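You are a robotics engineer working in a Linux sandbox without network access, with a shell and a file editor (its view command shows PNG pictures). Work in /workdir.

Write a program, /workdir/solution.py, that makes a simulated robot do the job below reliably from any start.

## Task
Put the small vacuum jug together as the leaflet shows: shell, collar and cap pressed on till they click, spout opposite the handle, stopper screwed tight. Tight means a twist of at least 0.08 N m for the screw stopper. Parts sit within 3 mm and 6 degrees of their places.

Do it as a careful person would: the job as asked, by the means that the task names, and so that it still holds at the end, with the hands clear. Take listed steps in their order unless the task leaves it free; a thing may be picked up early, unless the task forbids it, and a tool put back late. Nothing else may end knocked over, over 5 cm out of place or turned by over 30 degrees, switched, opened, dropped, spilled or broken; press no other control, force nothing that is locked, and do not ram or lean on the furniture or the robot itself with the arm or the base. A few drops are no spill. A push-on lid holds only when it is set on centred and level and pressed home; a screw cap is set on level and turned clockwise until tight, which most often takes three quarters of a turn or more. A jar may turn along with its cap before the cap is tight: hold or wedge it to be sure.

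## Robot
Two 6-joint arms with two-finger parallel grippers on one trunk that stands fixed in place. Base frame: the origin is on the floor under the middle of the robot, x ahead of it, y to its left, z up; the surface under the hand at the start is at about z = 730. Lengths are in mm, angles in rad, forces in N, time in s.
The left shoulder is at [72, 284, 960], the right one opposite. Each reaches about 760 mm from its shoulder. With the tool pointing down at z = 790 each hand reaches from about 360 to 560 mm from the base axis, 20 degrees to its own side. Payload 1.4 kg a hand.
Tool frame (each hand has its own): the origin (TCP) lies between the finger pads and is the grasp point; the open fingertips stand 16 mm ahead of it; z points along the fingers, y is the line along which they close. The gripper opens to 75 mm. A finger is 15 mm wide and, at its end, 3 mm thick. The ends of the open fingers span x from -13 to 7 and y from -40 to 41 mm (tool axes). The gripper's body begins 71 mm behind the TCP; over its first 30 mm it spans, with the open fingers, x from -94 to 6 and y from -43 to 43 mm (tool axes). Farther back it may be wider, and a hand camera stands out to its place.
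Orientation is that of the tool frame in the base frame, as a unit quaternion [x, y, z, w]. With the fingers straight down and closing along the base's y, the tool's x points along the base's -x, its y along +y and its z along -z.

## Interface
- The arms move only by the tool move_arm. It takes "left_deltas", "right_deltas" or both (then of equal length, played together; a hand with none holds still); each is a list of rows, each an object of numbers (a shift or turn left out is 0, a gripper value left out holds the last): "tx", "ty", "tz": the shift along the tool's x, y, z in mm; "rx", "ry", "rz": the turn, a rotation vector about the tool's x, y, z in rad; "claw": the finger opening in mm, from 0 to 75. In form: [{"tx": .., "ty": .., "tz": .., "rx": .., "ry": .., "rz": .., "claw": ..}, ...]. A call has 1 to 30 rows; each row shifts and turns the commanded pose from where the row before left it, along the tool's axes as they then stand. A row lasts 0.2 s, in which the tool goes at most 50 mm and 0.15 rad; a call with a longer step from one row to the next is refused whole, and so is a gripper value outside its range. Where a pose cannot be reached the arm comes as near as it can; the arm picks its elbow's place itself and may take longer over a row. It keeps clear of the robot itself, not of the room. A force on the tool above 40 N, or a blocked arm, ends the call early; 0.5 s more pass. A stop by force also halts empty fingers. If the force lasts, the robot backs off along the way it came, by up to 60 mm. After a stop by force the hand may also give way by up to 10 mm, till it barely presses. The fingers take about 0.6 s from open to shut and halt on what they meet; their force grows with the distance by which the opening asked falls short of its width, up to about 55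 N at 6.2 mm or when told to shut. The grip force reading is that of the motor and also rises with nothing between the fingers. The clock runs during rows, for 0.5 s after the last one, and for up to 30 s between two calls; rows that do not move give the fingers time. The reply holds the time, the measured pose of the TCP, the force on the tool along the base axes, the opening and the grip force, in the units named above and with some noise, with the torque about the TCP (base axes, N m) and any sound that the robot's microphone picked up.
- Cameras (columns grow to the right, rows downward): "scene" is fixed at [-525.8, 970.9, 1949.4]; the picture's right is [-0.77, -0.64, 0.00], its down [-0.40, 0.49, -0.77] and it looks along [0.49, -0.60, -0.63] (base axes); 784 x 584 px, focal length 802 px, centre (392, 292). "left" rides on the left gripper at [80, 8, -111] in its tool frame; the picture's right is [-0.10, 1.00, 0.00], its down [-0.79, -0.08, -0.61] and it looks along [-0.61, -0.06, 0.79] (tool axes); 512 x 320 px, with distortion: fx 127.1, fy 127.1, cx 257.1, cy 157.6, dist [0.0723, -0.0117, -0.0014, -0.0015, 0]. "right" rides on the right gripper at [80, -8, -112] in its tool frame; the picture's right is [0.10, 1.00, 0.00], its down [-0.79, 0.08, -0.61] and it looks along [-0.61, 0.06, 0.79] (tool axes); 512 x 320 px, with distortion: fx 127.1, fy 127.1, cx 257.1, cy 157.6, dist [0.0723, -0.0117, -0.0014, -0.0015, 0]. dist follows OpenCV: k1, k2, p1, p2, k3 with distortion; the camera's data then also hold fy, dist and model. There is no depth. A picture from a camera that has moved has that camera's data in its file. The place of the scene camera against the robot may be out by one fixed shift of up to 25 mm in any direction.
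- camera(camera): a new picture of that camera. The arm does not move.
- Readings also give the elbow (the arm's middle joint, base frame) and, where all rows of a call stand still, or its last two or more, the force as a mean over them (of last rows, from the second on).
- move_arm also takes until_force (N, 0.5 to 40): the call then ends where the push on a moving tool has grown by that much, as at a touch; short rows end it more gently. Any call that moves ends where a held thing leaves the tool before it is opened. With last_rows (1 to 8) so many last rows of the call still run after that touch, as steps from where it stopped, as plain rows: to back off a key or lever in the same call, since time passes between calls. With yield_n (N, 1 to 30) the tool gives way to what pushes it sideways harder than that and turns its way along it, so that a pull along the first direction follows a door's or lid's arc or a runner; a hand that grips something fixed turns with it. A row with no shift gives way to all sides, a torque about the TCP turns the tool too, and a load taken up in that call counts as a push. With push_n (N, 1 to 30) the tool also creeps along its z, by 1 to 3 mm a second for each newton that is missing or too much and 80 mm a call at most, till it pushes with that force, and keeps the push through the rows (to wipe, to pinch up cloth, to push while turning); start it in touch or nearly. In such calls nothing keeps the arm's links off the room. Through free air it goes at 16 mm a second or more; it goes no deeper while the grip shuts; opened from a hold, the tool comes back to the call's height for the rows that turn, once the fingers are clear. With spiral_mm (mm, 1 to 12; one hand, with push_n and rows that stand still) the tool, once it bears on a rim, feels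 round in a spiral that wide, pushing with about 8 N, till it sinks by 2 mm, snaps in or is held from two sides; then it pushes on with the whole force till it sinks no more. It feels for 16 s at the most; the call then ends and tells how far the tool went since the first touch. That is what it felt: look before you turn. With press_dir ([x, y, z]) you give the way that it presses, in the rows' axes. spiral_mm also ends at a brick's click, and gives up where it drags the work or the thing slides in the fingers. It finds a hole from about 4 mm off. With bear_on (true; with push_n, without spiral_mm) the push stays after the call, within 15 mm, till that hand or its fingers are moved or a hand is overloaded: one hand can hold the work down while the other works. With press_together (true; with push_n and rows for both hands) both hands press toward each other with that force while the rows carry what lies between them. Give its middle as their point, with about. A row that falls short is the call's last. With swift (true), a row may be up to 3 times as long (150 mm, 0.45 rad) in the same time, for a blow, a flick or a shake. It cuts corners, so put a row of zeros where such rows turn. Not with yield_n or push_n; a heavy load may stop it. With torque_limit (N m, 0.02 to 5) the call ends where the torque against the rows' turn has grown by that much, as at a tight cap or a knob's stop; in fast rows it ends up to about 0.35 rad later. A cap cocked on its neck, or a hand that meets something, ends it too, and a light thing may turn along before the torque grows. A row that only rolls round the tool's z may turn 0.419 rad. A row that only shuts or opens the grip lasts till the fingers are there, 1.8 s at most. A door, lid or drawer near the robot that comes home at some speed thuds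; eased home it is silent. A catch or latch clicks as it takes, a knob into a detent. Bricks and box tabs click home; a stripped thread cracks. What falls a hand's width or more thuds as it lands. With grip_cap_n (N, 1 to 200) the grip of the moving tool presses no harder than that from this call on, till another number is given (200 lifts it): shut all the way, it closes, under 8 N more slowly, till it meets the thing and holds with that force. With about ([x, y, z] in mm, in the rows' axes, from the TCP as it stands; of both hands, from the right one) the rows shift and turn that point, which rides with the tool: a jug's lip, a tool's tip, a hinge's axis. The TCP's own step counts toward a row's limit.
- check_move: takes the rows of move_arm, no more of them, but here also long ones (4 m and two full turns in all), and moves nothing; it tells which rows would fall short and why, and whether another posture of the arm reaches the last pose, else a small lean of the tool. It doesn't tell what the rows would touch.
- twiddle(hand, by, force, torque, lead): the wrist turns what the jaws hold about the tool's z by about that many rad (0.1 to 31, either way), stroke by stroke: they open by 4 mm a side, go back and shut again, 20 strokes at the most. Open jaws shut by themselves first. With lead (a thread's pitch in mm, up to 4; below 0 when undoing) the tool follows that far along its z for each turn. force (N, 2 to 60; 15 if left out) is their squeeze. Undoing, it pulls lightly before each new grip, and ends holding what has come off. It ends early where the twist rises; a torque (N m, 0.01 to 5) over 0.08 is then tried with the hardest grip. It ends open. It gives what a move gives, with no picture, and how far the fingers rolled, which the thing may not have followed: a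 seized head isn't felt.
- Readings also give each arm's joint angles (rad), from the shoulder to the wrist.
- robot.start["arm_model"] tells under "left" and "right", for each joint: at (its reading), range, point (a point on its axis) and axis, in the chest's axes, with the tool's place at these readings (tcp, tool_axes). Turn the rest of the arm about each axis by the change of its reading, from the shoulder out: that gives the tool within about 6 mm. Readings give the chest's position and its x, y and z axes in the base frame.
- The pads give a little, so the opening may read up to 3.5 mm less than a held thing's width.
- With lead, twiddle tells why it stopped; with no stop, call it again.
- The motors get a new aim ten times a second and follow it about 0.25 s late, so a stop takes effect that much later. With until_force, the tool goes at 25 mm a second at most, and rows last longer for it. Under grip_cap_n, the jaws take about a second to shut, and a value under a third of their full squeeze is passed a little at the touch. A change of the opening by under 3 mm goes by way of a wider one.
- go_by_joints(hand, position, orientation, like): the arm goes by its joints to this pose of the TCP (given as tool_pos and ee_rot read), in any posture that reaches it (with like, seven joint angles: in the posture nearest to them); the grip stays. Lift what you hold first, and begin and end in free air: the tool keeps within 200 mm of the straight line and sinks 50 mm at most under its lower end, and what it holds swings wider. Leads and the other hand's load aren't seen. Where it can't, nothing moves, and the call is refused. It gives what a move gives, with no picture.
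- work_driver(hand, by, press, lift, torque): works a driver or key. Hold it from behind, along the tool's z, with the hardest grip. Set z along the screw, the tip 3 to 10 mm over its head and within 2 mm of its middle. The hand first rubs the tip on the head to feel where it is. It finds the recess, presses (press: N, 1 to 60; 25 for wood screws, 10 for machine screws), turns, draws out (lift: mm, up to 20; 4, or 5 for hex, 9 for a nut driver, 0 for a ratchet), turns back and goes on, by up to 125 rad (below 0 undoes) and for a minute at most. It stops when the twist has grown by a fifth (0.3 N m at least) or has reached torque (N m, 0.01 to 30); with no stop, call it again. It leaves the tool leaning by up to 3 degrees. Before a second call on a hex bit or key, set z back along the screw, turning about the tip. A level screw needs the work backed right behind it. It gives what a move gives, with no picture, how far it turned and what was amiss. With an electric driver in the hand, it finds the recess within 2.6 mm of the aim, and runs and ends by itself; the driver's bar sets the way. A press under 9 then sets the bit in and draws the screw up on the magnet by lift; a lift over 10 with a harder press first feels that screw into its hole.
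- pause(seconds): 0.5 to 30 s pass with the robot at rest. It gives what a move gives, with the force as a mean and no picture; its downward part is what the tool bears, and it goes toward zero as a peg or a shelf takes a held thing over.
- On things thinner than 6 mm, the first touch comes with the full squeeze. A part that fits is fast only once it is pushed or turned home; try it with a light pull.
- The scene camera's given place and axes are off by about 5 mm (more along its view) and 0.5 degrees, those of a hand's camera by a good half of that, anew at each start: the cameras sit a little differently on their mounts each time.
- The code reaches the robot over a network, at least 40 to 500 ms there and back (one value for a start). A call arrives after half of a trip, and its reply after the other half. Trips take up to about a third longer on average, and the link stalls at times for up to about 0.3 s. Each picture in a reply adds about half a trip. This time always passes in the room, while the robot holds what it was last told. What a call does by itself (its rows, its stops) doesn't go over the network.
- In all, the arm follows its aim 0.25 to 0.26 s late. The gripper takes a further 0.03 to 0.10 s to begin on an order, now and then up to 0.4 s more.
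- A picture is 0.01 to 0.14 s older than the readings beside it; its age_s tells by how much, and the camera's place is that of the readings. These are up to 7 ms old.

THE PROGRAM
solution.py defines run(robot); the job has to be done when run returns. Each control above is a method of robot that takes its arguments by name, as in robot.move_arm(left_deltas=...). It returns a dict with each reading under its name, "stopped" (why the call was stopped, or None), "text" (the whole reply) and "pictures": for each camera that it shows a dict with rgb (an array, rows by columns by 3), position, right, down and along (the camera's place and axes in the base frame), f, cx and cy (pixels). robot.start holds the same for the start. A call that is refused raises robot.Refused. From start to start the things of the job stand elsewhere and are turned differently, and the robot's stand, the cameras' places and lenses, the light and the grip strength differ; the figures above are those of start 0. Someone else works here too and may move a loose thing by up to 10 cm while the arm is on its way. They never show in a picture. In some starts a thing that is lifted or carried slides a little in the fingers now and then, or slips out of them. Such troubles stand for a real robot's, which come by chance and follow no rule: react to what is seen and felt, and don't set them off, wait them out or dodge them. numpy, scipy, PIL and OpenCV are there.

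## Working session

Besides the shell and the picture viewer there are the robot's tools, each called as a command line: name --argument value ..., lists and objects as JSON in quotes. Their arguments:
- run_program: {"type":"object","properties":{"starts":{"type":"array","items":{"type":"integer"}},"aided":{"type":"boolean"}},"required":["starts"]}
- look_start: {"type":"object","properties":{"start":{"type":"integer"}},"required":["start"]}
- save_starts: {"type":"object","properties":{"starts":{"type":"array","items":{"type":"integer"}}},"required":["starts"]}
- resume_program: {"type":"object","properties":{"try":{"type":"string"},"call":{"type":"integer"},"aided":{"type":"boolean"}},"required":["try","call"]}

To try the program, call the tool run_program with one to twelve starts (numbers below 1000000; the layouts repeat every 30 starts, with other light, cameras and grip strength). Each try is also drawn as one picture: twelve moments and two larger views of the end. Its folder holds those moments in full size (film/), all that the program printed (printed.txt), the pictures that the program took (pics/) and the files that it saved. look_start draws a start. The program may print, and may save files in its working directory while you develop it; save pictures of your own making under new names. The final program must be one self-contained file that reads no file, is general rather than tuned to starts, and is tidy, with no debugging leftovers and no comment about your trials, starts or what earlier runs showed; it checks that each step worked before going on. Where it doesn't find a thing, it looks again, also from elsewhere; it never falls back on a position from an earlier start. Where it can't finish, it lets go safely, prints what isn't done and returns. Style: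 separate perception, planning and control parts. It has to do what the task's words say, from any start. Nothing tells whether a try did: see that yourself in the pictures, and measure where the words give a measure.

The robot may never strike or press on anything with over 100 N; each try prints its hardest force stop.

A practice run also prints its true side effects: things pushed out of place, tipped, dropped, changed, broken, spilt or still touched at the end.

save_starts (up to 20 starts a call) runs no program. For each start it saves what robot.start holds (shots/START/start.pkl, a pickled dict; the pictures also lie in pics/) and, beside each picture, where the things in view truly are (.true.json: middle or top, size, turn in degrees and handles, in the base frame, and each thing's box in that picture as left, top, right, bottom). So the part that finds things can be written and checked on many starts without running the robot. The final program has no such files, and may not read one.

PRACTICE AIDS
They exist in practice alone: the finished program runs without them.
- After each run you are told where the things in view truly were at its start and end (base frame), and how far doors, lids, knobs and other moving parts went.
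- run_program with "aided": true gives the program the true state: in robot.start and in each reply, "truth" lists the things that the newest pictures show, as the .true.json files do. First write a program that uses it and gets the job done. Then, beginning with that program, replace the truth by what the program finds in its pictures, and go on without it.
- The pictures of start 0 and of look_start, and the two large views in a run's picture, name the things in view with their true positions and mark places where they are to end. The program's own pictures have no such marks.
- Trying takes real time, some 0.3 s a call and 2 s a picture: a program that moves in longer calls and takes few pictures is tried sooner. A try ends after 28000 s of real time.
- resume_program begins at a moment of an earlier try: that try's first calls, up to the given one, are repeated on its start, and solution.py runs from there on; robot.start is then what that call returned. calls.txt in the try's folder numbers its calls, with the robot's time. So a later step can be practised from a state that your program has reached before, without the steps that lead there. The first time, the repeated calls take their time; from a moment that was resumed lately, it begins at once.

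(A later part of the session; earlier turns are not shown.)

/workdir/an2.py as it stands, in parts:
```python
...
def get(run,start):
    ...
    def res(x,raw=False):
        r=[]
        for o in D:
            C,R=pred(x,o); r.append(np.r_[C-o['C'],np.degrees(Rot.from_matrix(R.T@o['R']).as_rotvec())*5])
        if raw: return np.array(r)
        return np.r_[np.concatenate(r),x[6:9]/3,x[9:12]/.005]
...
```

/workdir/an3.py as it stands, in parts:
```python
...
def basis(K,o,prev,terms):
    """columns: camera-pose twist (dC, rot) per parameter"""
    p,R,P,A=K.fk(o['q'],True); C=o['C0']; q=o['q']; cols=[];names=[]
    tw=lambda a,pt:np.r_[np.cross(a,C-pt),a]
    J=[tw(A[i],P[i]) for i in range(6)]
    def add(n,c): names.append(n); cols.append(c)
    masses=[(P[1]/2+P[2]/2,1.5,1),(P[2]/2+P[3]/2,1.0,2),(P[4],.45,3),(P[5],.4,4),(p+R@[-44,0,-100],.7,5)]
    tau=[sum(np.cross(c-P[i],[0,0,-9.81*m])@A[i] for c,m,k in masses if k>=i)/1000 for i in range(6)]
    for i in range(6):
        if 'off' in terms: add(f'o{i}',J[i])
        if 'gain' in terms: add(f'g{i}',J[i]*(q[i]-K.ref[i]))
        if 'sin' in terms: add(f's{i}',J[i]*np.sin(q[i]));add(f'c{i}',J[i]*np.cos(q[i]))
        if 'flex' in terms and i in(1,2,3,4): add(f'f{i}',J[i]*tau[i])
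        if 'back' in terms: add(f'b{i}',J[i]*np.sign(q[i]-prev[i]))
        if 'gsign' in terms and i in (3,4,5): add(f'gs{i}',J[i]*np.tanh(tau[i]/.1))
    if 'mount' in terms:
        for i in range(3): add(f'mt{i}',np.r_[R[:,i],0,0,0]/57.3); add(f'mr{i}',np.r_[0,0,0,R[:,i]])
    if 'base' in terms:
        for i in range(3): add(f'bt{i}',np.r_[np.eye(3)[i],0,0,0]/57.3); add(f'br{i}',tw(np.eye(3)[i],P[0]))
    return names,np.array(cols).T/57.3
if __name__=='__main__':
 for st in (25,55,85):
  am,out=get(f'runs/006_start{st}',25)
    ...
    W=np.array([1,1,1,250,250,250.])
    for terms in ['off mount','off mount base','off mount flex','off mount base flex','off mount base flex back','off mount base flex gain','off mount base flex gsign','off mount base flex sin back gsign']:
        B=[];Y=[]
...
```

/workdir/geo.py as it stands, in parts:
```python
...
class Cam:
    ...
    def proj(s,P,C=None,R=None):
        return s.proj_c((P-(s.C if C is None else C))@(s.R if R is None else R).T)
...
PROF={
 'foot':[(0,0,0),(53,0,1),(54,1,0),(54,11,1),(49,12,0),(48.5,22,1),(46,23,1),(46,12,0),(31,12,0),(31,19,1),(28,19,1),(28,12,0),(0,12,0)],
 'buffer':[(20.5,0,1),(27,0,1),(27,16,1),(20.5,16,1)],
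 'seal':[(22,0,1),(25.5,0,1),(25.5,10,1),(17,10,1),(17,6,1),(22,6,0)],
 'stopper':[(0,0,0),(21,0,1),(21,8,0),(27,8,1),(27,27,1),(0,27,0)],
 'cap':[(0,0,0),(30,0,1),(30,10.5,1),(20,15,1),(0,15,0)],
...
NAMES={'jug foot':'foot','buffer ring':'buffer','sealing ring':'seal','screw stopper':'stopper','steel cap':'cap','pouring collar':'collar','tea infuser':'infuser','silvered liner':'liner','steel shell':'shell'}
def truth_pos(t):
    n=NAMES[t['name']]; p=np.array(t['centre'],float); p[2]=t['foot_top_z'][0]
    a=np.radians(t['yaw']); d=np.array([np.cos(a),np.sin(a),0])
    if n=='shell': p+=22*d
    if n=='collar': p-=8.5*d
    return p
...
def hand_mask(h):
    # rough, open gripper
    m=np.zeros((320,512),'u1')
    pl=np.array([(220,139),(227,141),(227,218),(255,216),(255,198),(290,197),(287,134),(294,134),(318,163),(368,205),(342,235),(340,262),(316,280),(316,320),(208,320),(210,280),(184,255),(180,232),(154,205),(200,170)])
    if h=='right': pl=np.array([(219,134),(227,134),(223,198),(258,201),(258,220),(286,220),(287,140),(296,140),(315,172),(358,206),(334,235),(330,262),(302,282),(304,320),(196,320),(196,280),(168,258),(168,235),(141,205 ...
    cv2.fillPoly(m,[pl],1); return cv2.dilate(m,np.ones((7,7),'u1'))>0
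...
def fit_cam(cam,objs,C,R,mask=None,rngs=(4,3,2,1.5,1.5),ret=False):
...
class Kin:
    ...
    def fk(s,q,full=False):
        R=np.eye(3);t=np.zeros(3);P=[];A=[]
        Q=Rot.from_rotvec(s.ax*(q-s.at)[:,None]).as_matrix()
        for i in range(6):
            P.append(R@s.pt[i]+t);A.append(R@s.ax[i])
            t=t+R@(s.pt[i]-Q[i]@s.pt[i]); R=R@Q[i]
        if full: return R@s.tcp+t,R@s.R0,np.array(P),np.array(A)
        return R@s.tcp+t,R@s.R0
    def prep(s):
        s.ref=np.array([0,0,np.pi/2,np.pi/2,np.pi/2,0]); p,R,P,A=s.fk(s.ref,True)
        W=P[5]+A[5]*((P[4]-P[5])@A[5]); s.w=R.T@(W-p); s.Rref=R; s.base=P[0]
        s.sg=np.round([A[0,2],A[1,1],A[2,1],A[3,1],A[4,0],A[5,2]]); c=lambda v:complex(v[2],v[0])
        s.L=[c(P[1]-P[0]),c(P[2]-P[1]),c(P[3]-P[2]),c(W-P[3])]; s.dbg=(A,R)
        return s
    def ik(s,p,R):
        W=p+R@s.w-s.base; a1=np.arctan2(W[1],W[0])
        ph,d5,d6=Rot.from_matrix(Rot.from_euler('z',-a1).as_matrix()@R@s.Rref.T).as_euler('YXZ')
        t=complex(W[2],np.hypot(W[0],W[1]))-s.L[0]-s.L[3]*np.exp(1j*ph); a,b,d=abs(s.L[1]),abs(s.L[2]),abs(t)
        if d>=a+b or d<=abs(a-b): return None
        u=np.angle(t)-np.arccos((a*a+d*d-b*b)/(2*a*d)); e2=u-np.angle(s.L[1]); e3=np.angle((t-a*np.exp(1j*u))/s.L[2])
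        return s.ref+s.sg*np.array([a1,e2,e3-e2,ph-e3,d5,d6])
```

```bash
cd /workdir; cat > an4.py <<'E'
from an2 import *
am,out=get(f'runs/006_start25',25)
h='left'
K=Kin(am[h]).prep(); D=[o for o in out if o['h']==h]
rows=[]
for a,o in zip(D,D[1:]):
    dR=o['R'].T@o['R0']; p=o['C']+dR@(o['p']-o['C0']); R=dR@o['Rt']
    q=K.ik(p,R)
    if q is None: continue
    rows.append((o['q'][0],f"{np.degrees(o['q']).round().astype(int)} dp {(p-o['p']).round(1)} dq {np.degrees(q-o['q']).round(1)} {''.join('+' if x>0 else '-' for x in o['q']-a['q'])} {o['n']}"))
for r in sorted(rows): print(r[1])
E
python3 an4.py
```

```text
[ -9 -16 117  69  95 -51] dp [ 0.6 -1.1 11.6] dq [ 1.7 -5.9  2.1 -2.3  1.5 -1.2] --+++- 220
[  4  12  96  62  87 -36] dp [ 3.  -4.3 10.3] dq [ 1.9 -5.4  4.6 -5.4  2.2 -1.2] --+--- 348
[ 10   7 105  81  81 -43] dp [ 4.7 -9.1  5. ] dq [ 3.4 -4.5  2.  -4.   2.   1.4] ++-+-+ 298
[12 37 64 76 84 41] dp [ 1.4 -0.9 -2. ] dq [ 1.  -5.1  7.8 -8.1  1.9 -2.1] -+-+-+ 293
[ 14   3 107  67  82 -61] dp [  4.7 -13.1  10.1] dq [ 3.8 -4.   2.  -3.9  2.3  0.9] --+-+- 314
[ 16   2 112  72  99  -6] dp [ 4.4 -7.2 -1.8] dq [ 2.6 -3.5  2.8 -4.5  1.3  0.2] +-+-+- 342
[ 19  11 100  66  88  36] dp [ 0.7 -6.5  2.3] dq [ 2.5 -4.2  3.9 -5.1  2.6 -0.5] -+--++ 525
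[ 21   2 102  68  81  29] dp [ 1.2 -8.1  2.9] dq [ 3.2 -4.1  3.  -4.9  3.1  0.2] --+--- 447
[ 21   8 104  58  86  33] dp [ 2.5 -6.2  3.7] dq [ 2.4 -3.8  3.3 -5.   3.  -0.5] ++---+ 520
[23 -1 98 75 74 11] dp [ 3.4 -9.6 -0.2] dq [ 3.1 -3.6  3.  -5.8  2.4 -0.1] -+++-+ 357
[ 23  36  65  65  79 -54] dp [  3.  -12.9   9.9] dq [ 2.4 -4.1  5.4 -6.7  3.  -0.6] -+-+-+ 339
[25 21 89 76 84 28] dp [ 4. -7. -6.] dq [ 1.8 -3.4  4.4 -6.7  1.8 -0.5] ++-+-- 510
[ 27  14  96  74  82 -56] dp [  2.9 -17.7  -0.9] dq [ 3.5 -3.   3.3 -6.   1.5  0.6] -+-++- 331
[ 32  12 103  63  77  11] dp [ -0.5 -11.8  -3.5] dq [ 3.5 -4.4  4.9 -7.5  2.9  0.8] +++-+- 398
[32 34 74 57 79 28] dp [  1.6 -10.6   1.6] dq [ 2.1 -2.9  4.3 -6.2  2.8 -1. ] -+-+-+ 356
[ 34  -5 111  66 100 -28] dp [  1.9 -16.9   4.3] dq [ 4.2 -2.2  1.4 -3.7  2.3  1.3] +-+-++ 311
[ 34  13 100  47  80  39] dp [  1.4 -10.2   3.7] dq [ 2.7 -2.9  3.1 -5.6  3.6 -0.5] ++---+ 431
[ 34   5 110  52  82  50] dp [ 0.3 -9.4  1.8] dq [ 2.5 -2.8  2.8 -5.1  2.4 -0.7] --+-++ 488
[ 35  -2  95  70  92 -25] dp [ -1.1 -18.5   8.7] dq [ 4.8 -2.4  1.4 -4.   3.7  1.6] +-+-+- 339
[ 39  -4 111  61  94  -5] dp [ -3.  -18.    4.1] dq [ 5.3 -3.   2.4 -4.5  3.9  2.3] +-+++- 415
[44 21 80 83 85 37] dp [ -0.2 -15.1  -7.1] dq [ 2.9 -2.3  3.6 -6.6  2.3  0.4] +-++++ 375
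[44 27 72 70 91 63] dp [ -3.8 -14.8  -0.6] dq [ 2.9 -2.4  3.8 -5.9  2.8 -0.4] -+--++ 496
[ 46  15  94  71  78 -21] dp [ -0.5 -18.9  -1.1] dq [ 3.8 -2.3  2.3 -5.9  2.6  0.8] ++-+-- 232
[ 47  -2 114  63  99 -18] dp [  0.7 -23.6   7.2] dq [ 4.3  0.2 -1.8 -1.8  1.7  1.6] --+-+- 335
[ 48  28  72  76  77 -39] dp [ -0.9 -22.9  -2.4] dq [ 3.1 -1.5  2.6 -6.5  2.   0.2] -+-+-+ 374
[49 21 84 75 92 60] dp [ -2.  -14.3  -3.9] dq [ 2.7 -2.   3.1 -5.8  1.9  0.1] ++-+++ 462
[ 50  -7 120  55  94 -49] dp [ -6.3 -23.2   4.2] dq [ 6.2 -1.7  1.6 -4.7  3.7  2.9] +-+-+- 367
[ 50  32  74  50 108 -54] dp [ -9.8 -22.4   8.8] dq [ 3.8 -0.8  1.5 -4.1  4.4  0.1] ++--+- 354
[52 16 80 75 99 23] dp [ -3.1 -23.4   4.3] dq [ 4.   0.6 -1.6 -2.3  3.   0.8] -+---+ 364
[ 52  17  92  52  98 -56] dp [ -5.6 -24.    6.8] dq [ 3.6 -0.3  0.3 -3.9  2.5  0.3] +++--- 353
[ 53   8 106  53  95 -56] dp [ -4.2 -23.5   5.7] dq [ 4.  -0.3  0.1 -3.6  2.6  1. ] +++-+- 364
[53 26 75 79 88 -2] dp [ -8.  -26.7  -4.8] dq [ 5.  -0.6  1.2 -5.4  3.8  2.7] ++-++- 271
[56 33 74 68 79 -2] dp [ -2.7 -25.6  -4.6] dq [ 3.7  1.1 -1.1 -4.1  3.8  0.9] ++-+-+ 337
[ 62  13  86  82 100 -14] dp [-10.  -27.9   0.4] dq [ 5.1  0.8 -1.2 -3.1  2.4  2. ] ++-+++ 266
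[ 64  22  77  68 100  54] dp [-12.3 -21.6  -3.3] dq [ 4.6 -0.5  2.  -5.3  4.3  0.8] +-++++ 443
```

```bash
cd /workdir; python3 - <<'E'
s=open('an3.py').read()
s=s.replace("    if 'mount' in terms:","""    if 'links' in terms:
        for i in range(5):
            u=A[i]; v=np.cross(A[i],A[i+1]) if i in (0,3,4) else P[i+1]-P[i]; v=v/np.linalg.norm(v); w=np.cross(u,v)
            for k,e in enumerate((u,v,w)):
                add(f'lt{i}{k}',np.r_[e,0,0,0]); add(f'lr{i}{k}',tw(e,P[i+1]))
    pp=(o['p']-[400,0,950])/100
    if 'cpos' in terms:
        for k,f in enumerate(pp):
            for i in range(3): add(f'cp{k}{i}',np.r_[np.eye(3)[i]*f,0,0,0]*3)
    if 'crot' in terms:
        for k,f in enumerate(np.r_[1,pp]):
            for i in range(3): add(f'cr{k}{i}',tw(np.eye(3)[i],o['p'])*f)
    if 'sin2' in terms:
        for i in range(6): add(f's2{i}',J[i]*np.sin(2*q[i]));add(f'c2{i}',J[i]*np.cos(2*q[i]))
    if 'mount' in terms:""")
s=s.replace("for terms in ['off mount','off mount base','off mount flex','off mount base flex','off mount base flex back','off mount base flex gain','off mount base flex gsign','off mount base flex sin back gsign']:","for terms in sys.argv[1:]:").replace("(25,55,85)","(25,85)")
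open('an3.py','w').write(s)
E
python3 an3.py 'off mount base links' 'off mount base cpos' 'mount base cpos crot' 'off mount base cpos crot' 'off mount base cpos crot back' 'off mount base links sin sin2 flex back'
```

```text
25 l 35 off mount base links                 pos 5.56 rot 0.82
25 l 35 off mount base cpos                  pos 5.33 rot 0.76
25 l 35 mount base cpos crot                 pos 6.96 rot 0.96
25 l 35 off mount base cpos crot             pos 4.85 rot 0.7
25 l 35 off mount base cpos crot back        pos 4.36 rot 0.66
25 l 35 off mount base links sin sin2 flex back pos 4.16 rot 0.69
25 r 34 off mount base links                 pos 5.11 rot 0.65
25 r 34 off mount base cpos                  pos 4.1 rot 0.58
25 r 34 mount base cpos crot                 pos 3.81 rot 0.46
25 r 34 off mount base cpos crot             pos 3.79 rot 0.46
25 r 34 off mount base cpos crot back        pos 2.97 rot 0.46
25 r 34 off mount base links sin sin2 flex back pos 3.36 rot 0.59
85 l 35 off mount base links                 pos 5.41 rot 0.64
85 l 35 off mount base cpos                  pos 4.47 rot 0.68
85 l 35 mount base cpos crot                 pos 5.97 rot 0.84
85 l 35 off mount base cpos crot             pos 4.66 rot 0.58
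85 l 35 off mount base cpos crot back        pos 4.14 rot 0.56
85 l 35 off mount base links sin sin2 flex back pos 3.92 rot 0.55
85 r 34 off mount base links                 pos 4.05 rot 0.57
85 r 34 off mount base cpos                  pos 3.62 rot 0.53
85 r 34 mount base cpos crot                 pos 3.58 rot 0.57
85 r 34 off mount base cpos crot             pos 3.25 rot 0.56
85 r 34 off mount base cpos crot back        pos 3.03 rot 0.51
85 r 34 off mount base links sin sin2 flex back pos 2.82 rot 0.49
```

```bash
cd /workdir; cat > an5.py <<'E'
from an3 import *
R_={}
for st in (25,55,85):
    am,out=get(f'runs/006_start{st}',25); h='right'
    K=Kin(am[h]).prep(); D=[o for o in out if o['h']==h]
    W=np.array([1,1,1,250,250,250.]);B=[];Y=[]
    for a,o in zip(D,D[1:]):
        n,b=basis(K,o,a['q'],'off mount base gain'.split()); B.append(b*W[:,None]); Y.append(np.r_[o['C']-o['C0'],Rot.from_matrix(o['R'].T@o['R0']).as_rotvec()]*W)
    B=np.array(B);Y=np.array(Y);w=np.ones(len(Y))
    for it in range(8):
        M=(B*w[:,None,None]).reshape(-1,len(n)); x=np.linalg.solve(M.T@M+np.eye(len(n))*.05,M.T@(Y*w[:,None]).ravel()); r=Y-B@x; e=np.linalg.norm(r,axis=1); w=1/np.sqrt(1+(e/np.median(e))**2)
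    R_[st]=r; print(dict(zip(n,x.round(1).tolist())))
for i,o in enumerate(D[1:24]): print(o['p'].round(),*[f'{R_[s][i,:3].round().astype(int)} {(R_[s][i,3:]/250*57.3).round(1)}' for s in R_],o['n'],round(o['e'],2))
E
python3 an5.py
```

```text
{'o0': -0.0, 'g0': -0.9, 'o1': 3.1, 'g1': -1.5, 'o2': -1.4, 'g2': -0.2, 'o3': 0.9, 'g3': 0.1, 'o4': -0.1, 'g4': -1.6, 'o5': -0.8, 'g5': -0.5, 'mt0': -0.1, 'mr0': -0.4, 'mt1': 0.0, 'mr1': 0.3, 'mt2': 0.0, 'mr2': 1.1, 'bt0': 0.1, 'br0': -0.3, 'bt1': 0.0, 'br1': -1.0, 'bt2': -0.0, 'br2': -0.0}
{'o0': -0.2, 'g0': -0.7, 'o1': 2.0, 'g1': -0.6, 'o2': -0.7, 'g2': 0.3, 'o3': 1.4, 'g3': 0.0, 'o4': 0.2, 'g4': -1.5, 'o5': 0.2, 'g5': 0.0, 'mt0': 0.0, 'mr0': -0.4, 'mt1': -0.0, 'mr1': 0.1, 'mt2': -0.0, 'mr2': -0.5, 'bt0': 0.0, 'br0': 0.1, 'bt1': -0.0, 'br1': -1.4, 'bt2': -0.0, 'br2': -0.2}
{'o0': -0.1, 'g0': -0.7, 'o1': 1.9, 'g1': -0.5, 'o2': -1.8, 'g2': 0.3, 'o3': 2.0, 'g3': -0.2, 'o4': 0.1, 'g4': -1.6, 'o5': -0.8, 'g5': -0.1, 'mt0': -0.0, 'mr0': -0.2, 'mt1': 0.0, 'mr1': -0.1, 'mt2': -0.0, 'mr2': 1.1, 'bt0': 0.1, 'br0': -0.2, 'bt1': -0.0, 'br1': -0.7, 'bt2': -0.0, 'br2': -0.1}
[ 380. -203.  910.] [ 1  3 -1] [-0.2 -0.  -0.3] [ 0  1 -1] [-0.2 -0.3 -0.3] [ 0  2 -1] [-0.2 -0.2 -0.3] 395 0.26
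[ 250. -170.  849.] [ 2 -1 -1] [-0. -0. -0.] [ 2 -2  0] [0.2 0.2 0.1] [ 2 -2  0] [ 0.1 -0.   0.1] 390 0.28
[ 253. -188.  958.] [ 3 -3 -1] [0.1 0.1 0.6] [ -1 -12  -6] [ 1.6 -1.   0.5] [ 3 -1 -1] [-0.1  0.1  0.3] 272 0.27
[ 325. -134.  884.] [-7 -1 -2] [ 0.8 -0.8  0.3] [ 3 -1  1] [-0.   0.7  0.3] [-5 -4 -1] [ 0.9 -0.8  0.2] 399 0.32
[ 487. -132.  864.] [-4  1 10] [ 1.1 -1.1 -0.5] [-3  8 -1] [-0.3 -0.4 -0.3] [2 5 0] [-0.2 -0.1 -0.8] 114 0.23
[ 335. -160.  883.] [1 1 0] [-0.3  0.6  0. ] [ 4 -1  1] [-0.2  0.8 -0. ] [ 1 -1  0] [-0.1  0.4 -0.1] 425 0.33
[265. -36. 938.] [4 0 0] [-0.7 -0.2 -0.2] [ 1  1 -1] [-0.5  0.2  0.1] [3 1 0] [-0.6  0.  -0. ] 402 0.28
[ 419. -192.  866.] [0 2 0] [-0.2  0.7 -0.1] [ 2  0 -1] [-0.2  0.8 -0.2] [0 1 1] [-0.1  0.5 -0.1] 338 0.31
[258. -98. 967.] [ 2 -2 -2] [-0.3 -0.4 -0.5] [3 1 0] [-0.3  0.3  0. ] [ 2 -1 -1] [-0.3 -0.1 -0.2] 426 0.29
[244. -74. 894.] [ 2 -1  1] [-0.2  0.2  0.1] [4 0 2] [-0.3  0.6  0.1] [3 0 1] [-0.4  0.2  0. ] 364 0.27
[ 413. -267.  933.] [-3  3 -1] [ 0.   0.2 -0.2] [-1  1  1] [-0.1 -0.2 -0.4] [-4  2  1] [-0.  -0.3 -0.4] 290 0.36
[ 384. -333.  940.] [ 0  4 -1] [ 0.2 -0.2 -0.2] [4 3 0] [-0.1  0.  -0.2] [ 1  4 -1] [ 0.2 -0.3 -0.2] 338 0.29
[ 252. -270.  937.] [ 1 -2 -1] [ 0.4 -0.2  0.3] [ 5 -5  4] [0.8 0.4 0.1] [ 3 -5  1] [0.8 0.1 0.3] 219 0.25
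[489.   1. 892.] [-4  4  3] [-1.   0.1  0.4] [-2 -1  3] [-0.6 -0.3  0.1] [-2  4  2] [-1.4  0.3  0.2] 291 0.27
[ 268. -183.  992.] [-3 -2 -2] [ 0.7 -0.4  0.5] [ -7 -11  -7] [ 1.6 -1.3  0.6] [ 1 -4 -1] [0.6 0.1 0.6] 359 0.3
[ 326. -244.  952.] [ 1  3 -1] [ 0.1 -0.3 -0.2] [ 2  0 -1] [ 0.3 -0.1  0. ] [ 1  2 -2] [ 0.1 -0.3 -0.1] 419 0.32
[ 431. -126.  895.] [ 7 -2  1] [ 0.1  0.4 -0.3] [-4 -3 -2] [ 0.8 -1.   0.1] [ 4 -1  2] [ 0.4  0.4 -0.1] 289 0.21
[ 312. -248.  901.] [ 2  1 -2] [-0.2 -0.1 -0.2] [ 1  1 -1] [-0.  -0.1  0. ] [ 1  2 -2] [-0.1 -0.1 -0.1] 458 0.31
[ 393. -268.  922.] [-3  4  0] [ 0.4 -0.2  0.1] [-6 -1  0] [ 0.6 -1.4 -0.3] [-2  2  0] [ 0.4 -0.3 -0.1] 315 0.33
[422. -92. 864.] [-8  1  2] [-0.3 -1.2  0.8] [-6 -2  2] [ 0.3 -1.3  0.3] [-9 -1  3] [ 0.  -1.6  0.4] 358 0.28
[321.  -5. 869.] [-2  3 -1] [-0.7  0.1  0.8] [ 1  1 -1] [-0.4 -0.2  0.3] [-1  1  1] [-0.6 -0.4  0.4] 361 0.28
[ 428. -215.  882.] [ 2 -5  1] [ 1.2 -0.  -0.5] [6 4 1] [ 0.1  0.9 -0.1] [6 1 1] [ 0.3  0.7 -0.3] 269 0.24
[ 430. -208.  924.] [ 7 -6 -1] [ 0.8  0.4 -0.9] [ 7 -1  1] [ 0.8  0.8 -0.4] [ 6 -4  1] [ 1.1  0.5 -0.6] 271 0.3
```

```bash
cd /workdir; sed -i 's#,0,0,0\]/57.3)#,0,0,0]*57.3/2)#g' an3.py; sed -i 's#np.r_\[e,0,0,0\])#np.r_[e,0,0,0]*30)#; s#0,0,0\]\*3)#0,0,0]*30)#' an3.py; python3 an3.py 'off mount' 'off mount base' 'off mount flex' 'off mount base flex'  'off mount base flex back' 'off mount base gain' 'off mount base links' 'off mount base cpos' 'off mount base cpos crot' 'off mount base links sin sin2 flex back'
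```

```text
25 l 35 off mount                            pos 8.18 rot 1.07
25 l 35 off mount base                       pos 2.59 rot 0.55
25 l 35 off mount flex                       pos 7.01 rot 1.13
25 l 35 off mount base flex                  pos 2.44 rot 0.51
25 l 35 off mount base flex back             pos 2.64 rot 0.52
25 l 35 off mount base gain                  pos 2.49 rot 0.5
25 l 35 off mount base links                 pos 2.96 rot 0.53
25 l 35 off mount base cpos                  pos 3.07 rot 0.59
25 l 35 off mount base cpos crot             pos 2.93 rot 0.42
25 l 35 off mount base links sin sin2 flex back pos 2.72 rot 0.49
25 r 34 off mount                            pos 3.33 rot 0.74
25 r 34 off mount base                       pos 2.54 rot 0.54
25 r 34 off mount flex                       pos 3.09 rot 0.71
25 r 34 off mount base flex                  pos 2.73 rot 0.4
25 r 34 off mount base flex back             pos 2.68 rot 0.43
25 r 34 off mount base gain                  pos 2.64 rot 0.44
25 r 34 off mount base links                 pos 2.47 rot 0.56
25 r 34 off mount base cpos                  pos 2.45 rot 0.56
25 r 34 off mount base cpos crot             pos 2.57 rot 0.52
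25 r 34 off mount base links sin sin2 flex back pos 2.4 rot 0.42
85 l 35 off mount                            pos 7.33 rot 0.86
85 l 35 off mount base                       pos 2.43 rot 0.43
85 l 35 off mount flex                       pos 6.2 rot 0.87
85 l 35 off mount base flex                  pos 2.53 rot 0.44
85 l 35 off mount base flex back             pos 2.68 rot 0.35
85 l 35 off mount base gain                  pos 2.51 rot 0.43
85 l 35 off mount base links                 pos 2.4 rot 0.4
85 l 35 off mount base cpos                  pos 2.59 rot 0.47
85 l 35 off mount base cpos crot             pos 2.25 rot 0.35
85 l 35 off mount base links sin sin2 flex back pos 2.46 rot 0.36
85 r 34 off mount                            pos 3.66 rot 0.64
85 r 34 off mount base                       pos 2.86 rot 0.54
85 r 34 off mount flex                       pos 3.35 rot 0.65
85 r 34 off mount base flex                  pos 2.98 rot 0.45
85 r 34 off mount base flex back             pos 2.63 rot 0.46
85 r 34 off mount base gain                  pos 2.96 rot 0.44
85 r 34 off mount base links                 pos 2.41 rot 0.51
85 r 34 off mount base cpos                  pos 2.43 rot 0.54
85 r 34 off mount base cpos crot             pos 2.65 rot 0.47
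85 r 34 off mount base links sin sin2 flex back pos 2.31 rot 0.43
```

```bash
cd /workdir; cat > an6.py <<'E'
from an2 import *
import geo
def skew(v): return np.array([[0,-v[2],v[1]],[v[2],0,-v[0]],[-v[1],v[0],0]])
def tau_of(K,q):
    p,R,P,A=K.fk(q,True)
    masses=[(P[1]/2+P[2]/2,1.5,1),(P[2]/2+P[3]/2,1.0,2),(P[4],.45,3),(P[5],.4,4),(p+R@[-44,0,-100],.7,5)]
    return np.array([sum(np.cross(c-P[i],[0,0,-9.81*m])@A[i] for c,m,k in masses if k>=i)/1000 for i in range(6)])
def model(K,o,x):
    q=o['q']; p0,R0=K.fk(q)
    dq=x['off']+x['flex']*o['tau']+x['back']*o['dir']+x['gain']*(q-K.ref)+x['gs']*np.tanh(o['tau']/.1)+x['s2']*np.sin(2*q)+x['c2']*np.cos(2*q)
    p,R=K.fk(q+np.radians(dq)); p=p+o['p']-p0; R=R@R0.T@o['Rt']
    B=Rot.from_rotvec(np.radians(x['br'])).as_matrix(); p=K.base+B@(p-K.base)+x['bt']; R=B@R
    cm=o['Rt'].T@(o['C0']-o['p']); Rm=o['R0']@o['Rt']
    return p+R@(cm+x['mt']), Rm@Rot.from_rotvec(-np.radians(x['mr'])).as_matrix()@R.T
SZ=dict(off=6,flex=6,back=6,gain=6,gs=6,s2=6,c2=6,br=3,bt=3,mt=3,mr=3)
def unpack(v):
    x={};i=0
    for k,n in SZ.items(): x[k]=v[i:i+n]; i+=n
    return x
def twist(a,b): return np.r_[a[0]-b[0],np.degrees(Rot.from_matrix(a[1].T@b[1]).as_rotvec())]
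def info(run,h):
    f=f'{run}/info_{h}.pkl'
    if os.path.exists(f): return pickle.load(open(f,'rb'))
    am,out=get(run,25); L=pickle.load(open(run+'/log.pkl','rb')); K=Kin(am[h]).prep(); D=[o for o in out if o['h']==h]; res=[]
    for a,o in zip(D,D[1:]):
        r=L[o['i']][2]; cam=Cam(r['pictures'][h]); objs={NAMES[t['name']]:truth_pos(t) for t in r['truth'] if t['name'] in NAMES and t['tilt']<2}
        C,R,(X,U,N,W,Kk,I)=fit_cam(cam,objs,o['C'],o['R'],hand_mask(h),(2,2,1.5,1.5,1.5,1.5),True)
        f_=lambda x,dX=0:((cam.proj(X+dX,C+x[:3],R@Rot.from_rotvec(-np.radians(x[3:])).as_matrix())-U)*N).sum(1)
        r0=f_(np.zeros(6)); J=np.stack([(f_(e*.01)-r0)/.01 for e in np.eye(6)],1)
        ax=np.array([objs.get(list(PROF)[k]) for k in Kk]); rad=(X-ax)*[1,1,0]; rad/=np.linalg.norm(rad,axis=1)[:,None]
        Jr=(f_(np.zeros(6),rad*.01)-r0)/.01
        o.update(C=C,R=R,J=J,r=r0,W=W,K=Kk,I=I,Jr=Jr,tau=tau_of(K,o['q']),dir=np.sign(o['q']-a['q']),uv=U,N=N); res.append(o)
    pickle.dump((K,res),open(f,'wb')); return K,res
def solve(run,h,sd,sig_img=(3,.5),verbose=False):
    K,D=info(run,h); prior=np.concatenate([np.full(n,sd.get(k,1e-4)) for k,n in SZ.items()]); n=len(prior); v=np.zeros(n)
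    nO=9*6; nI=len(D); N_=n+nO+6*nI; y=np.zeros(N_); S=np.r_[prior,np.tile([.4,.4,.4,.5,.3,.3],9),np.tile([sig_img[0]]*3+[sig_img[1]]*3,nI)]
    for it in range(7):
        H=np.diag(1/S**2); g=-y/S**2; tot=[]
        for i,o in enumerate(D):
            m=model(K,o,unpack(y[:n]))
            if it<3: o['B']=np.stack([twist(model(K,o,unpack(y[:n]+e*.01)),m)/.01 if prior[j]>1e-3 else np.zeros(6) for j,e in enumerate(np.eye(n))],1)
            t=twist(m,(o['C'],o['R'])); sl=slice(n+nO+6*i,n+nO+6*i+6)
            d=o['p']-o['C']; Tm=np.eye(6); Tm[:3,3:]=skew(d)/57.3
            Jo=np.zeros((len(o['r']),nO)); ii=np.arange(len(Jo))
            for k in range(3): Jo[ii,o['K']*6+k]=-o['J'][:,k]
            Jo[ii,o['K']*6+3]=o['Jr']
            Jo[ii,o['K']*6+4]=np.sign(o['Jr'])*(np.abs(o['Jr'])>.05)
            r=o['r']+o['J']@(t+Tm@y[sl])+Jo@y[n:n+nO]
            w=o['W']**2/(1+(r/max(.5,8/2**it))**2)/1.0**2
            Jf=np.concatenate([o['J']@o['B'],Jo,o['J']@Tm],1); idx=np.r_[0:n+nO,sl]
            H[np.ix_(idx,idx)]+=Jf.T@(Jf*w[:,None]); g[idx]-=Jf.T@(w*r); tot.append(r[o['W']>.5])
        y+=np.linalg.solve(H,g)
    T=y[n+nO:].reshape(-1,6); tot=np.concatenate(tot)
    return unpack(y[:n]),y[n:n+nO].reshape(9,6),T,np.median(np.abs(tot)),D
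if __name__=='__main__':
  for st in (25,55,85):
    for h in ('left','right'):
      for extra in [{},dict(flex=1),dict(flex=1,back=.5),dict(flex=1,back=.5,gs=.5),dict(flex=1,back=.5,gain=1,s2=.5,c2=.5)]:
        x,O,T,e,D=solve(f'runs/006_start{st}',h,dict(off=4,br=3,bt=20,mt=3,mr=.3,**extra),(1.5,.4))
        print(st,h[0],list(extra),'img rms',np.sqrt((T**2).mean(0)).round(2),round(e,3))
        if len(extra)==2: print('    ',{k:v.round(2).tolist() for k,v in x.items() if np.abs(v).max()>.01})
  print(O.round(2))
E
python3 an6.py
```

```text
25 l [] img rms [0.57 0.76 1.17 0.22 0.14 0.2 ] 0.249
25 l ['flex'] img rms [0.58 0.7  1.13 0.2  0.14 0.19] 0.25
25 l ['flex', 'back'] img rms [0.47 0.59 1.09 0.18 0.12 0.13] 0.25
     {'off': [-0.18, 0.69, -1.92, -4.85, 0.55, -2.77], 'flex': [0.0, 0.06, 0.22, -0.06, 0.45, -0.0], 'back': [-0.11, -0.01, 0.03, -0.02, -0.1, -0.08], 'br': [0.83, -1.04, 0.02], 'bt': [-23.07, -3.97, -0.39], 'mt': [-3.41, 0.98, -1.88], 'mr': [-0.13, -0.24, -0.01]}
25 l ['flex', 'back', 'gs'] img rms [0.45 0.59 1.09 0.18 0.11 0.13] 0.25
25 l ['flex', 'back', 'gain', 's2', 'c2'] img rms [0.43 0.57 1.08 0.18 0.12 0.12] 0.25
25 r [] img rms [0.83 0.8  0.77 0.2  0.17 0.15] 0.232
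25 r ['flex'] img rms [0.71 0.79 0.74 0.16 0.13 0.15] 0.234
25 r ['flex', 'back'] img rms [0.65 0.66 0.74 0.15 0.12 0.12] 0.234
     {'off': [-0.07, 0.89, 0.39, 1.61, -0.33, 0.83], 'flex': [0.0, 0.03, -0.08, 0.58, 0.49, -0.0], 'back': [-0.12, -0.08, -0.05, -0.05, -0.09, -0.06], 'br': [-0.19, -1.55, -0.12], 'bt': [8.52, -0.95, -5.61], 'mt': [-4.0, 0.47, 0.24], 'mr': [-0.08, 0.09, -0.0]}
25 r ['flex', 'back', 'gs'] img rms [0.65 0.65 0.73 0.15 0.12 0.12] 0.234
25 r ['flex', 'back', 'gain', 's2', 'c2'] img rms [0.59 0.68 0.76 0.15 0.12 0.12] 0.233
55 l [] img rms [0.69 0.66 0.7  0.16 0.15 0.23] 0.208
55 l ['flex'] img rms [0.65 0.62 0.65 0.14 0.13 0.23] 0.208
55 l ['flex', 'back'] img rms [0.61 0.5  0.63 0.14 0.11 0.18] 0.209
     {'off': [-0.12, 1.0, -0.48, -4.87, 0.51, -2.58], 'flex': [0.0, 0.04, -0.09, 0.5, 0.44, -0.0], 'back': [-0.11, 0.01, 0.01, -0.03, -0.08, -0.05], 'br': [0.82, -1.21, 0.14], 'bt': [-23.85, -3.9, 1.07], 'mt': [3.11, 0.87, -2.84], 'mr': [0.14, -0.09, 0.0]}
55 l ['flex', 'back', 'gs'] img rms [0.6  0.48 0.63 0.14 0.1  0.17] 0.209
55 l ['flex', 'back', 'gain', 's2', 'c2'] img rms [0.57 0.48 0.63 0.13 0.11 0.16] 0.21
55 r [] img rms [0.86 0.82 0.73 0.21 0.18 0.17] 0.249
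55 r ['flex'] img rms [0.72 0.8  0.71 0.18 0.15 0.17] 0.249
55 r ['flex', 'back'] img rms [0.63 0.66 0.66 0.17 0.13 0.15] 0.25
     {'off': [-0.09, 0.74, 0.53, 1.63, -0.35, 0.34], 'flex': [0.0, 0.03, -0.1, 0.69, 0.73, 0.0], 'back': [-0.13, -0.08, -0.04, -0.07, -0.09, -0.04], 'br': [-0.22, -1.62, -0.1], 'bt': [8.19, -1.01, -5.34], 'mt': [2.71, 2.08, -3.08], 'mr': [-0.11, -0.02, -0.05]}
55 r ['flex', 'back', 'gs'] img rms [0.62 0.65 0.65 0.16 0.13 0.15] 0.25
55 r ['flex', 'back', 'gain', 's2', 'c2'] img rms [0.56 0.65 0.65 0.16 0.13 0.14] 0.249
85 l [] img rms [0.72 0.73 0.92 0.18 0.36 0.19] 0.215
85 l ['flex'] img rms [0.71 0.7  0.93 0.15 0.34 0.18] 0.215
85 l ['flex', 'back'] img rms [0.58 0.59 0.93 0.14 0.33 0.14] 0.215
     {'off': [-0.04, 0.75, -1.79, -5.02, 0.46, -2.5], 'flex': [0.0, 0.04, 0.26, 0.01, 0.64, 0.0], 'back': [-0.1, -0.0, -0.0, -0.02, -0.09, -0.07], 'br': [0.77, -0.9, 0.17], 'bt': [-22.03, -3.94, 2.51], 'mt': [-1.4, -0.56, -3.38], 'mr': [-0.5, 0.16, 0.02]}
85 l ['flex', 'back', 'gs'] img rms [0.56 0.58 0.94 0.14 0.32 0.14] 0.215
85 l ['flex', 'back', 'gain', 's2', 'c2'] img rms [0.58 0.58 0.94 0.14 0.33 0.13] 0.215
85 r [] img rms [0.8  0.72 0.65 0.2  0.17 0.16] 0.243
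85 r ['flex'] img rms [0.63 0.73 0.6  0.17 0.12 0.16] 0.243
85 r ['flex', 'back'] img rms [0.56 0.6  0.57 0.16 0.11 0.14] 0.243
     {'off': [-0.14, 0.5, 0.01, 1.63, -0.32, 0.88], 'flex': [0.0, 0.04, 0.02, 0.63, 0.77, -0.0], 'back': [-0.1, -0.08, -0.02, -0.05, -0.1, -0.06], 'br': [-0.25, -1.36, -0.04], 'bt': [8.2, -1.13, -3.98], 'mt': [-1.1, -0.7, -3.62], 'mr': [-0.04, -0.14, 0.02]}
85 r ['flex', 'back', 'gs'] img rms [0.56 0.58 0.56 0.16 0.11 0.14] 0.243
85 r ['flex', 'back', 'gain', 's2', 'c2'] img rms [0.54 0.58 0.56 0.16 0.11 0.12] 0.242
[[ 0.22 -0.93 -1.24  0.2  -0.33  0.  ]
 [-0.4   0.46  0.4  -0.1  -0.09  0.  ]
 [ 0.32  0.31  0.64 -0.05  0.02  0.  ]
 [-0.1   0.08 -0.66  0.07 -0.38  0.  ]
 [ 0.2   0.22  0.6  -0.33  0.15  0.  ]
 [-0.26  0.28  0.05 -0.25 -0.09  0.  ]
 [ 0.13 -0.44 -0.01  0.28 -0.47  0.  ]
 [ 0.06 -0.12 -0.14 -0.09  0.01  0.  ]
 [-0.17  0.14  0.38 -0.21  0.09  0.  ]]
```

```bash
cd /workdir
cat > an7.py <<'E'
from an6 import *
for st in (25,85):
  L=pickle.load(open(f'runs/006_start{st}/log.pkl','rb'))
  for h in ('left','right'):
    K=Kin(L[0][2]['arm_model'][h]).prep(); prev=None; E=[];Dr=[];Tq=[];M=[]
    for k,a,r in L:
        if k=='move' and a[0]==h:
            R=Rot.from_quat(a[2]); qc=K.ik(a[1],R.as_matrix()); q=np.array(r[h+'_joint angles'])[Kin.J]
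            if prev is not None:
                u=.85; qm=K.ik(prev[0]+u*(a[1]-prev[0]),(prev[1]*Rot.from_rotvec(u*(prev[1].inv()*R).as_rotvec())).as_matrix())
                E.append(np.degrees(qc-q)); Dr.append(np.degrees(qc-qm)); Tq.append(tau_of(K,q))
            prev=(a[1],R)
    E,Dr,Tq=map(np.array,(E,Dr,Tq))
    for j in range(6):
        m=np.abs(Dr[:,j])>.4; s=np.sign(Dr[m,j]); A=np.stack([s,1+0*s,Tq[m,j]-Tq[m,j].mean(),s*(np.abs(Tq[m,j])-np.abs(Tq[m,j]).mean())],1); x=np.linalg.lstsq(A,E[m,j],rcond=1e-3)[0]
        print(st,h[0],j,'band,sag,sag/tau,band/tau',x.round(3),'res',(E[m,j]-A@x).std().round(3),'tau',Tq[:,j].mean().round(1))
E
python3 an7.py
```

```text
25 l 0 band,sag,sag/tau,band/tau [ 0.156 -0.045  0.     0.   ] res 0.232 tau 0.0
25 l 1 band,sag,sag/tau,band/tau [ 0.786 -0.257 -0.012  0.141] res 0.329 tau 7.3
25 l 2 band,sag,sag/tau,band/tau [0.736 0.02  0.359 0.894] res 0.369 tau 5.4
25 l 3 band,sag,sag/tau,band/tau [ 0.596 -0.18  -0.387  0.966] res 0.269 tau 0.4
25 l 4 band,sag,sag/tau,band/tau [ 0.634 -0.049 -1.59   0.758] res 0.154 tau 0.0
25 l 5 band,sag,sag/tau,band/tau [ 0.697 -0.01  -0.    -0.   ] res 0.2 tau -0.0
25 r 0 band,sag,sag/tau,band/tau [ 0.177 -0.08   0.     0.   ] res 0.285 tau 0.0
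25 r 1 band,sag,sag/tau,band/tau [ 0.881  0.008 -0.039  0.077] res 0.41 tau 7.9
25 r 2 band,sag,sag/tau,band/tau [ 0.643 -0.328 -0.02   0.207] res 0.651 tau 5.2
25 r 3 band,sag,sag/tau,band/tau [0.489 0.219 0.022 0.236] res 0.395 tau 0.3
25 r 4 band,sag,sag/tau,band/tau [ 0.583 -0.118 -0.636  0.917] res 0.167 tau -0.0
25 r 5 band,sag,sag/tau,band/tau [ 0.569 -0.133 -0.     0.   ] res 0.215 tau 0.0
85 l 0 band,sag,sag/tau,band/tau [ 0.163 -0.018  0.     0.   ] res 0.225 tau 0.0
85 l 1 band,sag,sag/tau,band/tau [ 0.941 -0.262 -0.044  0.122] res 0.305 tau 7.3
85 l 2 band,sag,sag/tau,band/tau [ 0.902 -0.008  0.263  0.222] res 0.351 tau 5.4
85 l 3 band,sag,sag/tau,band/tau [ 0.732 -0.076 -0.199  0.668] res 0.252 tau 0.4
85 l 4 band,sag,sag/tau,band/tau [ 0.671 -0.012 -1.282  0.346] res 0.149 tau 0.0
85 l 5 band,sag,sag/tau,band/tau [ 0.804  0.067 -0.    -0.   ] res 0.204 tau 0.0
85 r 0 band,sag,sag/tau,band/tau [ 0.148 -0.023  0.     0.   ] res 0.262 tau 0.0
85 r 1 band,sag,sag/tau,band/tau [ 1.007 -0.096 -0.029  0.095] res 0.366 tau 7.9
85 r 2 band,sag,sag/tau,band/tau [ 0.743 -0.259 -0.035  0.311] res 0.354 tau 5.2
85 r 3 band,sag,sag/tau,band/tau [ 0.558  0.207 -0.008  0.113] res 0.224 tau 0.3
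85 r 4 band,sag,sag/tau,band/tau [ 0.57  -0.126 -0.538 -0.093] res 0.189 tau -0.0
85 r 5 band,sag,sag/tau,band/tau [ 0.575 -0.118 -0.     0.   ] res 0.227 tau 0.0
```

```bash
cd /workdir; cat > solution.py <<'E'
import sys; sys.path.insert(0,'/workdir')
import numpy as np, pickle, time, os
from geo import Kin
from scipy.spatial.transform import Rotation as Rot
np.set_printoptions(suppress=True,linewidth=200,precision=2)
LOG=[]
def pose(r,h): return np.array(r[h+'_tool_pos']), Rot.from_quat(r[h+'_ee_rot']).as_matrix()
DOWN=Rot.from_quat([0,1,0,0])
def run(robot):
    s=robot.start; h='right'; K=Kin(s['arm_model'][h]).prep(); cmd=list(pose(s,h)); f=open('out.txt','w')
    def play(qs,tag,**kw):
        rows=[]
        for q in qs:
            p,R=K.fk(q); t=cmd[1].T@(p-cmd[0]); r=Rot.from_matrix(cmd[1].T@R).as_rotvec(); cmd[:]=p,R
            rows.append(dict(zip(('tx','ty','tz','rx','ry','rz'),map(float,np.r_[t,r]))))
        r=robot.move_arm(right_deltas=rows,**kw); qr=K.ik(*pose(r,h))
        print(tag,'cmd',np.degrees(qs[-1]-q0),'read',np.degrees(qr-q0),'F',r['right_ft_force'],r['time'],file=f); return qr
    q0=K.ik(np.array([400,-150,920.]),(Rot.from_euler('ZY',[24,-10],degrees=True)*DOWN).as_matrix())
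    qs=K.ik(*cmd); play([qs+(q0-qs)*u for u in np.linspace(.1,1,10)],'go')
    d=np.radians(np.array([1,-1,1,1,1,1.])); x=0
    for st in [.3]*8+[-.3]*12+[.1]*4+[.3]*6:
        x+=st; play([q0+d*x],'step')
    r=robot.pause(seconds=10); print('pause',np.degrees(K.ik(*pose(r,h))-q0),file=f)
    for tgt,n in [(-3,1),(3,1),(-3,3),(3,3),(-3,10),(3,10),(-3,25),(3,25)]:
        play([q0+d*(x+(tgt-x)*u) for u in np.arange(1,n+1)/n],f'ramp{n}'); x=tgt
    for amp in (2,1.5):
      for tgt in (0,.3,0,-.3):
        play([q0+d*(tgt+amp*(1-k/12)*(-1)**(k//1)) for k in range(13)],'dither')
    for tgt in (0,.3,0,-.3):
        play([q0+d*(tgt+1.6*(1-k//2/7)*(-1)**(k//2)) for k in range(16)],'dither2')
    f.close()
E
```

```text
(no output)
```

run_program --starts '[25]' --aided true

```text
start 25: the program crashed; ended at 49 s after 34 calls; force stops 0; side effects: none; picture: runs/007_start25/film.png
truly, at the start (base frame, mm): jug foot middle [397.0, 23.0, 741.0], turned -19.0 degrees; buffer ring middle [291.0, 209.0, 738.0], turned 169.0 degrees; silvered liner middle [401.0, 181.0, 805.0], turned -159.0 degrees; sealing ring middle [264.0, -37.0, 735.0], turned -10.0 degrees; tea infuser middle [485.0, -164.0, 770.0], turned 4.0 degrees; steel shell middle [296.0, 363.0, 804.0], turned 5.0 degrees; pouring collar middle [280.0, -226.0, 750.0], turned -54.0 degrees; screw stopper middle [399.0, -108.0, 743.0], turned 64.0 degrees; steel cap middle [490.0, -289.0, 737.0], turned 38.0 degrees; leaflet middle [712.0, 19.0, 863.0], turned -89.0 degrees
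truly, at the end (base frame, mm): jug foot middle [397.0, 23.0, 741.0], turned -19.0 degrees; buffer ring middle [291.0, 209.0, 738.0], turned 169.0 degrees; silvered liner middle [401.0, 181.0, 805.0], turned -159.0 degrees; sealing ring middle [264.0, -37.0, 735.0], turned -10.0 degrees; tea infuser middle [485.0, -164.0, 770.0], turned 4.0 degrees; steel shell middle [296.0, 363.0, 804.0], turned 5.0 degrees; pouring collar middle [280.0, -226.0, 750.0], turned -54.0 degrees; screw stopper middle [399.0, -108.0, 743.0], turned 64.0 degrees; steel cap middle [490.0, -289.0, 737.0], turned 38.0 degrees; leaflet middle [712.0, 19.0, 863.0], turned -89.0 degrees
Traceback (most recent call last):
  File "solution.py", line 25, in run
    play([q0+d*(x+(tgt-x)*u) for u in np.arange(1,n+1)/n],f'ramp{n}'); x=tgt
    ~~~~^^^^^^^^^^^^^^^^^^^^^^^^^^^^^^^^^^^^^^^^^^^^^^^^^^^^^^^^^^^^^
  File "solution.py", line 16, in play
    r=robot.move_arm(right_deltas=rows,**kw); qr=K.ik(*pose(r,h))
Refused: row 1 steps farther than a row can; nothing moved
```

```bash
cd /workdir; cat runs/007*/out.txt | sed -E 's/cmd \[ *([-0-9.]+)[^]]*\]/cmd \1/; s/ +/ /g'
```

```text
go cmd 0. read [-0.32 -0.75 0.53 0.85 -0.42 0.92] F [-3.6, -2.6, -0.6] 2.8
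step cmd 0.3 read [ 0.32 -0.81 0.6 0.56 -0.1 0.58] F [-4.7, -2.1, -0.8] 3.9
step cmd 0.6 read [ 0.33 -0.82 0.53 0.63 -0.1 0.59] F [1.5, 0.0, 0.3] 5.0
step cmd 0.9 read [ 0.63 -0.72 0.37 0.79 0.38 0.62] F [0.6, -0.7, -0.6] 6.1
step cmd 1.2 read [ 0.87 -0.84 0.56 0.98 0.46 0.61] F [-0.3, 0.1, -1.2] 7.2
step cmd 1.5 read [ 1.41 -0.81 0.49 1.15 1.11 1.12] F [3.0, 1.3, 0.3] 8.3
step cmd 1.8 read [ 1.48 -0.79 0.77 1.34 1.24 1.3 ] F [3.2, 1.6, 1.2] 9.5
step cmd 2.1 read [ 1.82 -0.84 1.7 1.49 1.52 1.55] F [5.6, 0.4, 0.7] 10.6
step cmd 2.4 read [ 2. -1.04 1.91 1.56 1.88 1.81] F [5.6, 1.1, 0.5] 11.7
step cmd 2.1 read [ 2.01 -1.03 1.92 1.88 1.8 1.84] F [1.7, -0.4, -1.2] 12.8
step cmd 1.8 read [ 1.84 -0.92 1.76 2.02 1.76 1.78] F [0.9, 1.7, -0.5] 13.9
step cmd 1.5 read [ 1.74 -0.95 1.84 1.75 1.81 1.79] F [0.1, 0.7, -0.1] 15.1
step cmd 1.2 read [ 1.52 -1.01 1.92 1.71 1.69 1.82] F [-1.7, 0.4, -1.4] 16.1
step cmd 0.9 read [ 1.3 -0.95 1.52 1.56 1.65 1.58] F [-3.7, -0.7, -3.5] 17.3
step cmd 0.6 read [ 0.98 -0.97 1.56 1.26 1.42 1.05] F [-4.7, -1.2, -1.5] 18.4
step cmd 0.3 read [ 0.53 -0.89 0.86 1.15 0.81 0.61] F [-4.8, -1.1, -0.8] 19.5
step cmd 0. read [ 0.36 -0.87 0.64 0.86 0.66 0.55] F [-6.3, -1.2, -0.8] 20.6
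step cmd -0.3 read [ 0.2 -0.82 0.66 0.3 0.49 0.18] F [-5.3, -2.1, -1.8] 21.8
step cmd -0.6 read [-0.38 -0.33 -0.07 0.09 0.04 -0.02] F [-3.4, -1.1, -1.0] 22.9
step cmd -0.9 read [-0.58 -0.21 -0.1 -0.16 -0.23 -0.55] F [-5.8, -1.6, -1.5] 24.0
step cmd -1.2 read [-0.8 0.04 -0.24 -0.74 -0.28 -0.66] F [-4.6, -1.9, -0.5] 25.2
step cmd -1.1 read [-0.82 0.17 -0.42 -0.82 -0.37 -0.66] F [-2.9, -0.9, -0.2] 26.3
step cmd -1. read [-0.79 0.17 -0.42 -0.84 -0.48 -0.63] F [-5.4, -1.7, -1.4] 27.5
step cmd -0.9 read [-0.82 0.07 -0.3 -0.97 -0.46 -0.65] F [-3.7, -1.1, -1.3] 28.6
step cmd -0.8 read [-0.75 0.02 -0.23 -1. -0.46 -0.72] F [-2.2, -0.8, -0.5] 29.6
step cmd -0.5 read [-0.54 0.07 -0.32 -0.94 -0.32 -0.64] F [-0.5, -0.3, 0.9] 30.7
step cmd -0.2 read [-0.5 0.13 -0.44 -0.54 -0.39 -0.71] F [-2.2, -1.2, 0.0] 31.9
step cmd 0.1 read [-0.36 0.09 -0.42 -0.5 -0.25 -0.58] F [2.0, 1.1, 0.5] 33.0
step cmd 0.4 read [ 0.18 0.09 -0.09 -0.36 -0.12 0.08] F [3.7, 0.7, 1.0] 34.0
step cmd 0.7 read [ 0.47 0.13 -0.19 0.09 0.06 0.13] F [4.2, 1.3, 0.7] 35.1
step cmd 1. read [0.92 0.04 0.06 0.39 0.63 0.65] F [4.6, 1.5, 0.4] 36.2
pause [ 0.97 -0.03 0.21 0.56 0.71 0.83]
ramp1 cmd -3. read [-2.82 2.23 -2.77 -1.87 -1.73 -1.73] F [-4.5, -2.8, -1.7] 48.2
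```

```bash
cd /workdir; python3 - <<'E'
s=open('solution.py').read()
a=s.index("    for st in [.3]*8"); b=s.index("    for amp in (2,1.5)")
s=s[:a]+"""    for tgt,n in [(-2,3),(2,3),(-2,3),(2,3),(-2,10),(2,10),(-2,10),(2,10),(-2,25),(2,25),(-2,25),(2,25)]:
        play([q0+d*(x+(tgt-x)*u) for u in np.arange(1,n+1)/n],f'ramp{n}'); x=tgt
"""+s[b:]
s=s.replace("for amp in (2,1.5)","for amp in (1.6,1.1)")
s=s.replace("    f.close()","""    for k in range(2):
        q=q0+d*3*(k+1); p,R=K.fk(q)
        r=robot.go_by_joints(hand=h,position=p.tolist(),orientation=Rot.from_matrix(R).as_quat().tolist()); cmd[:]=p,R
        print('gbj',np.degrees(K.ik(*pose(r,h))-q0),r['time'],file=f)
        r=robot.camera(camera='right'); print(r['pictures']['right']['position'],file=f)
        r=robot.pause(seconds=2); print('pause',np.degrees(K.ik(*pose(r,h))-q0),file=f)
        r=robot.camera(camera='right'); print(r['pictures']['right']['position'],file=f)
        play([q+d*(1.6*(1-k//2/7)*(-1)**(k//2)) for k in range(16)],'dither2')
    f.close()""")
open('solution.py','w').write(s)
E
```

```text
(no output)
```

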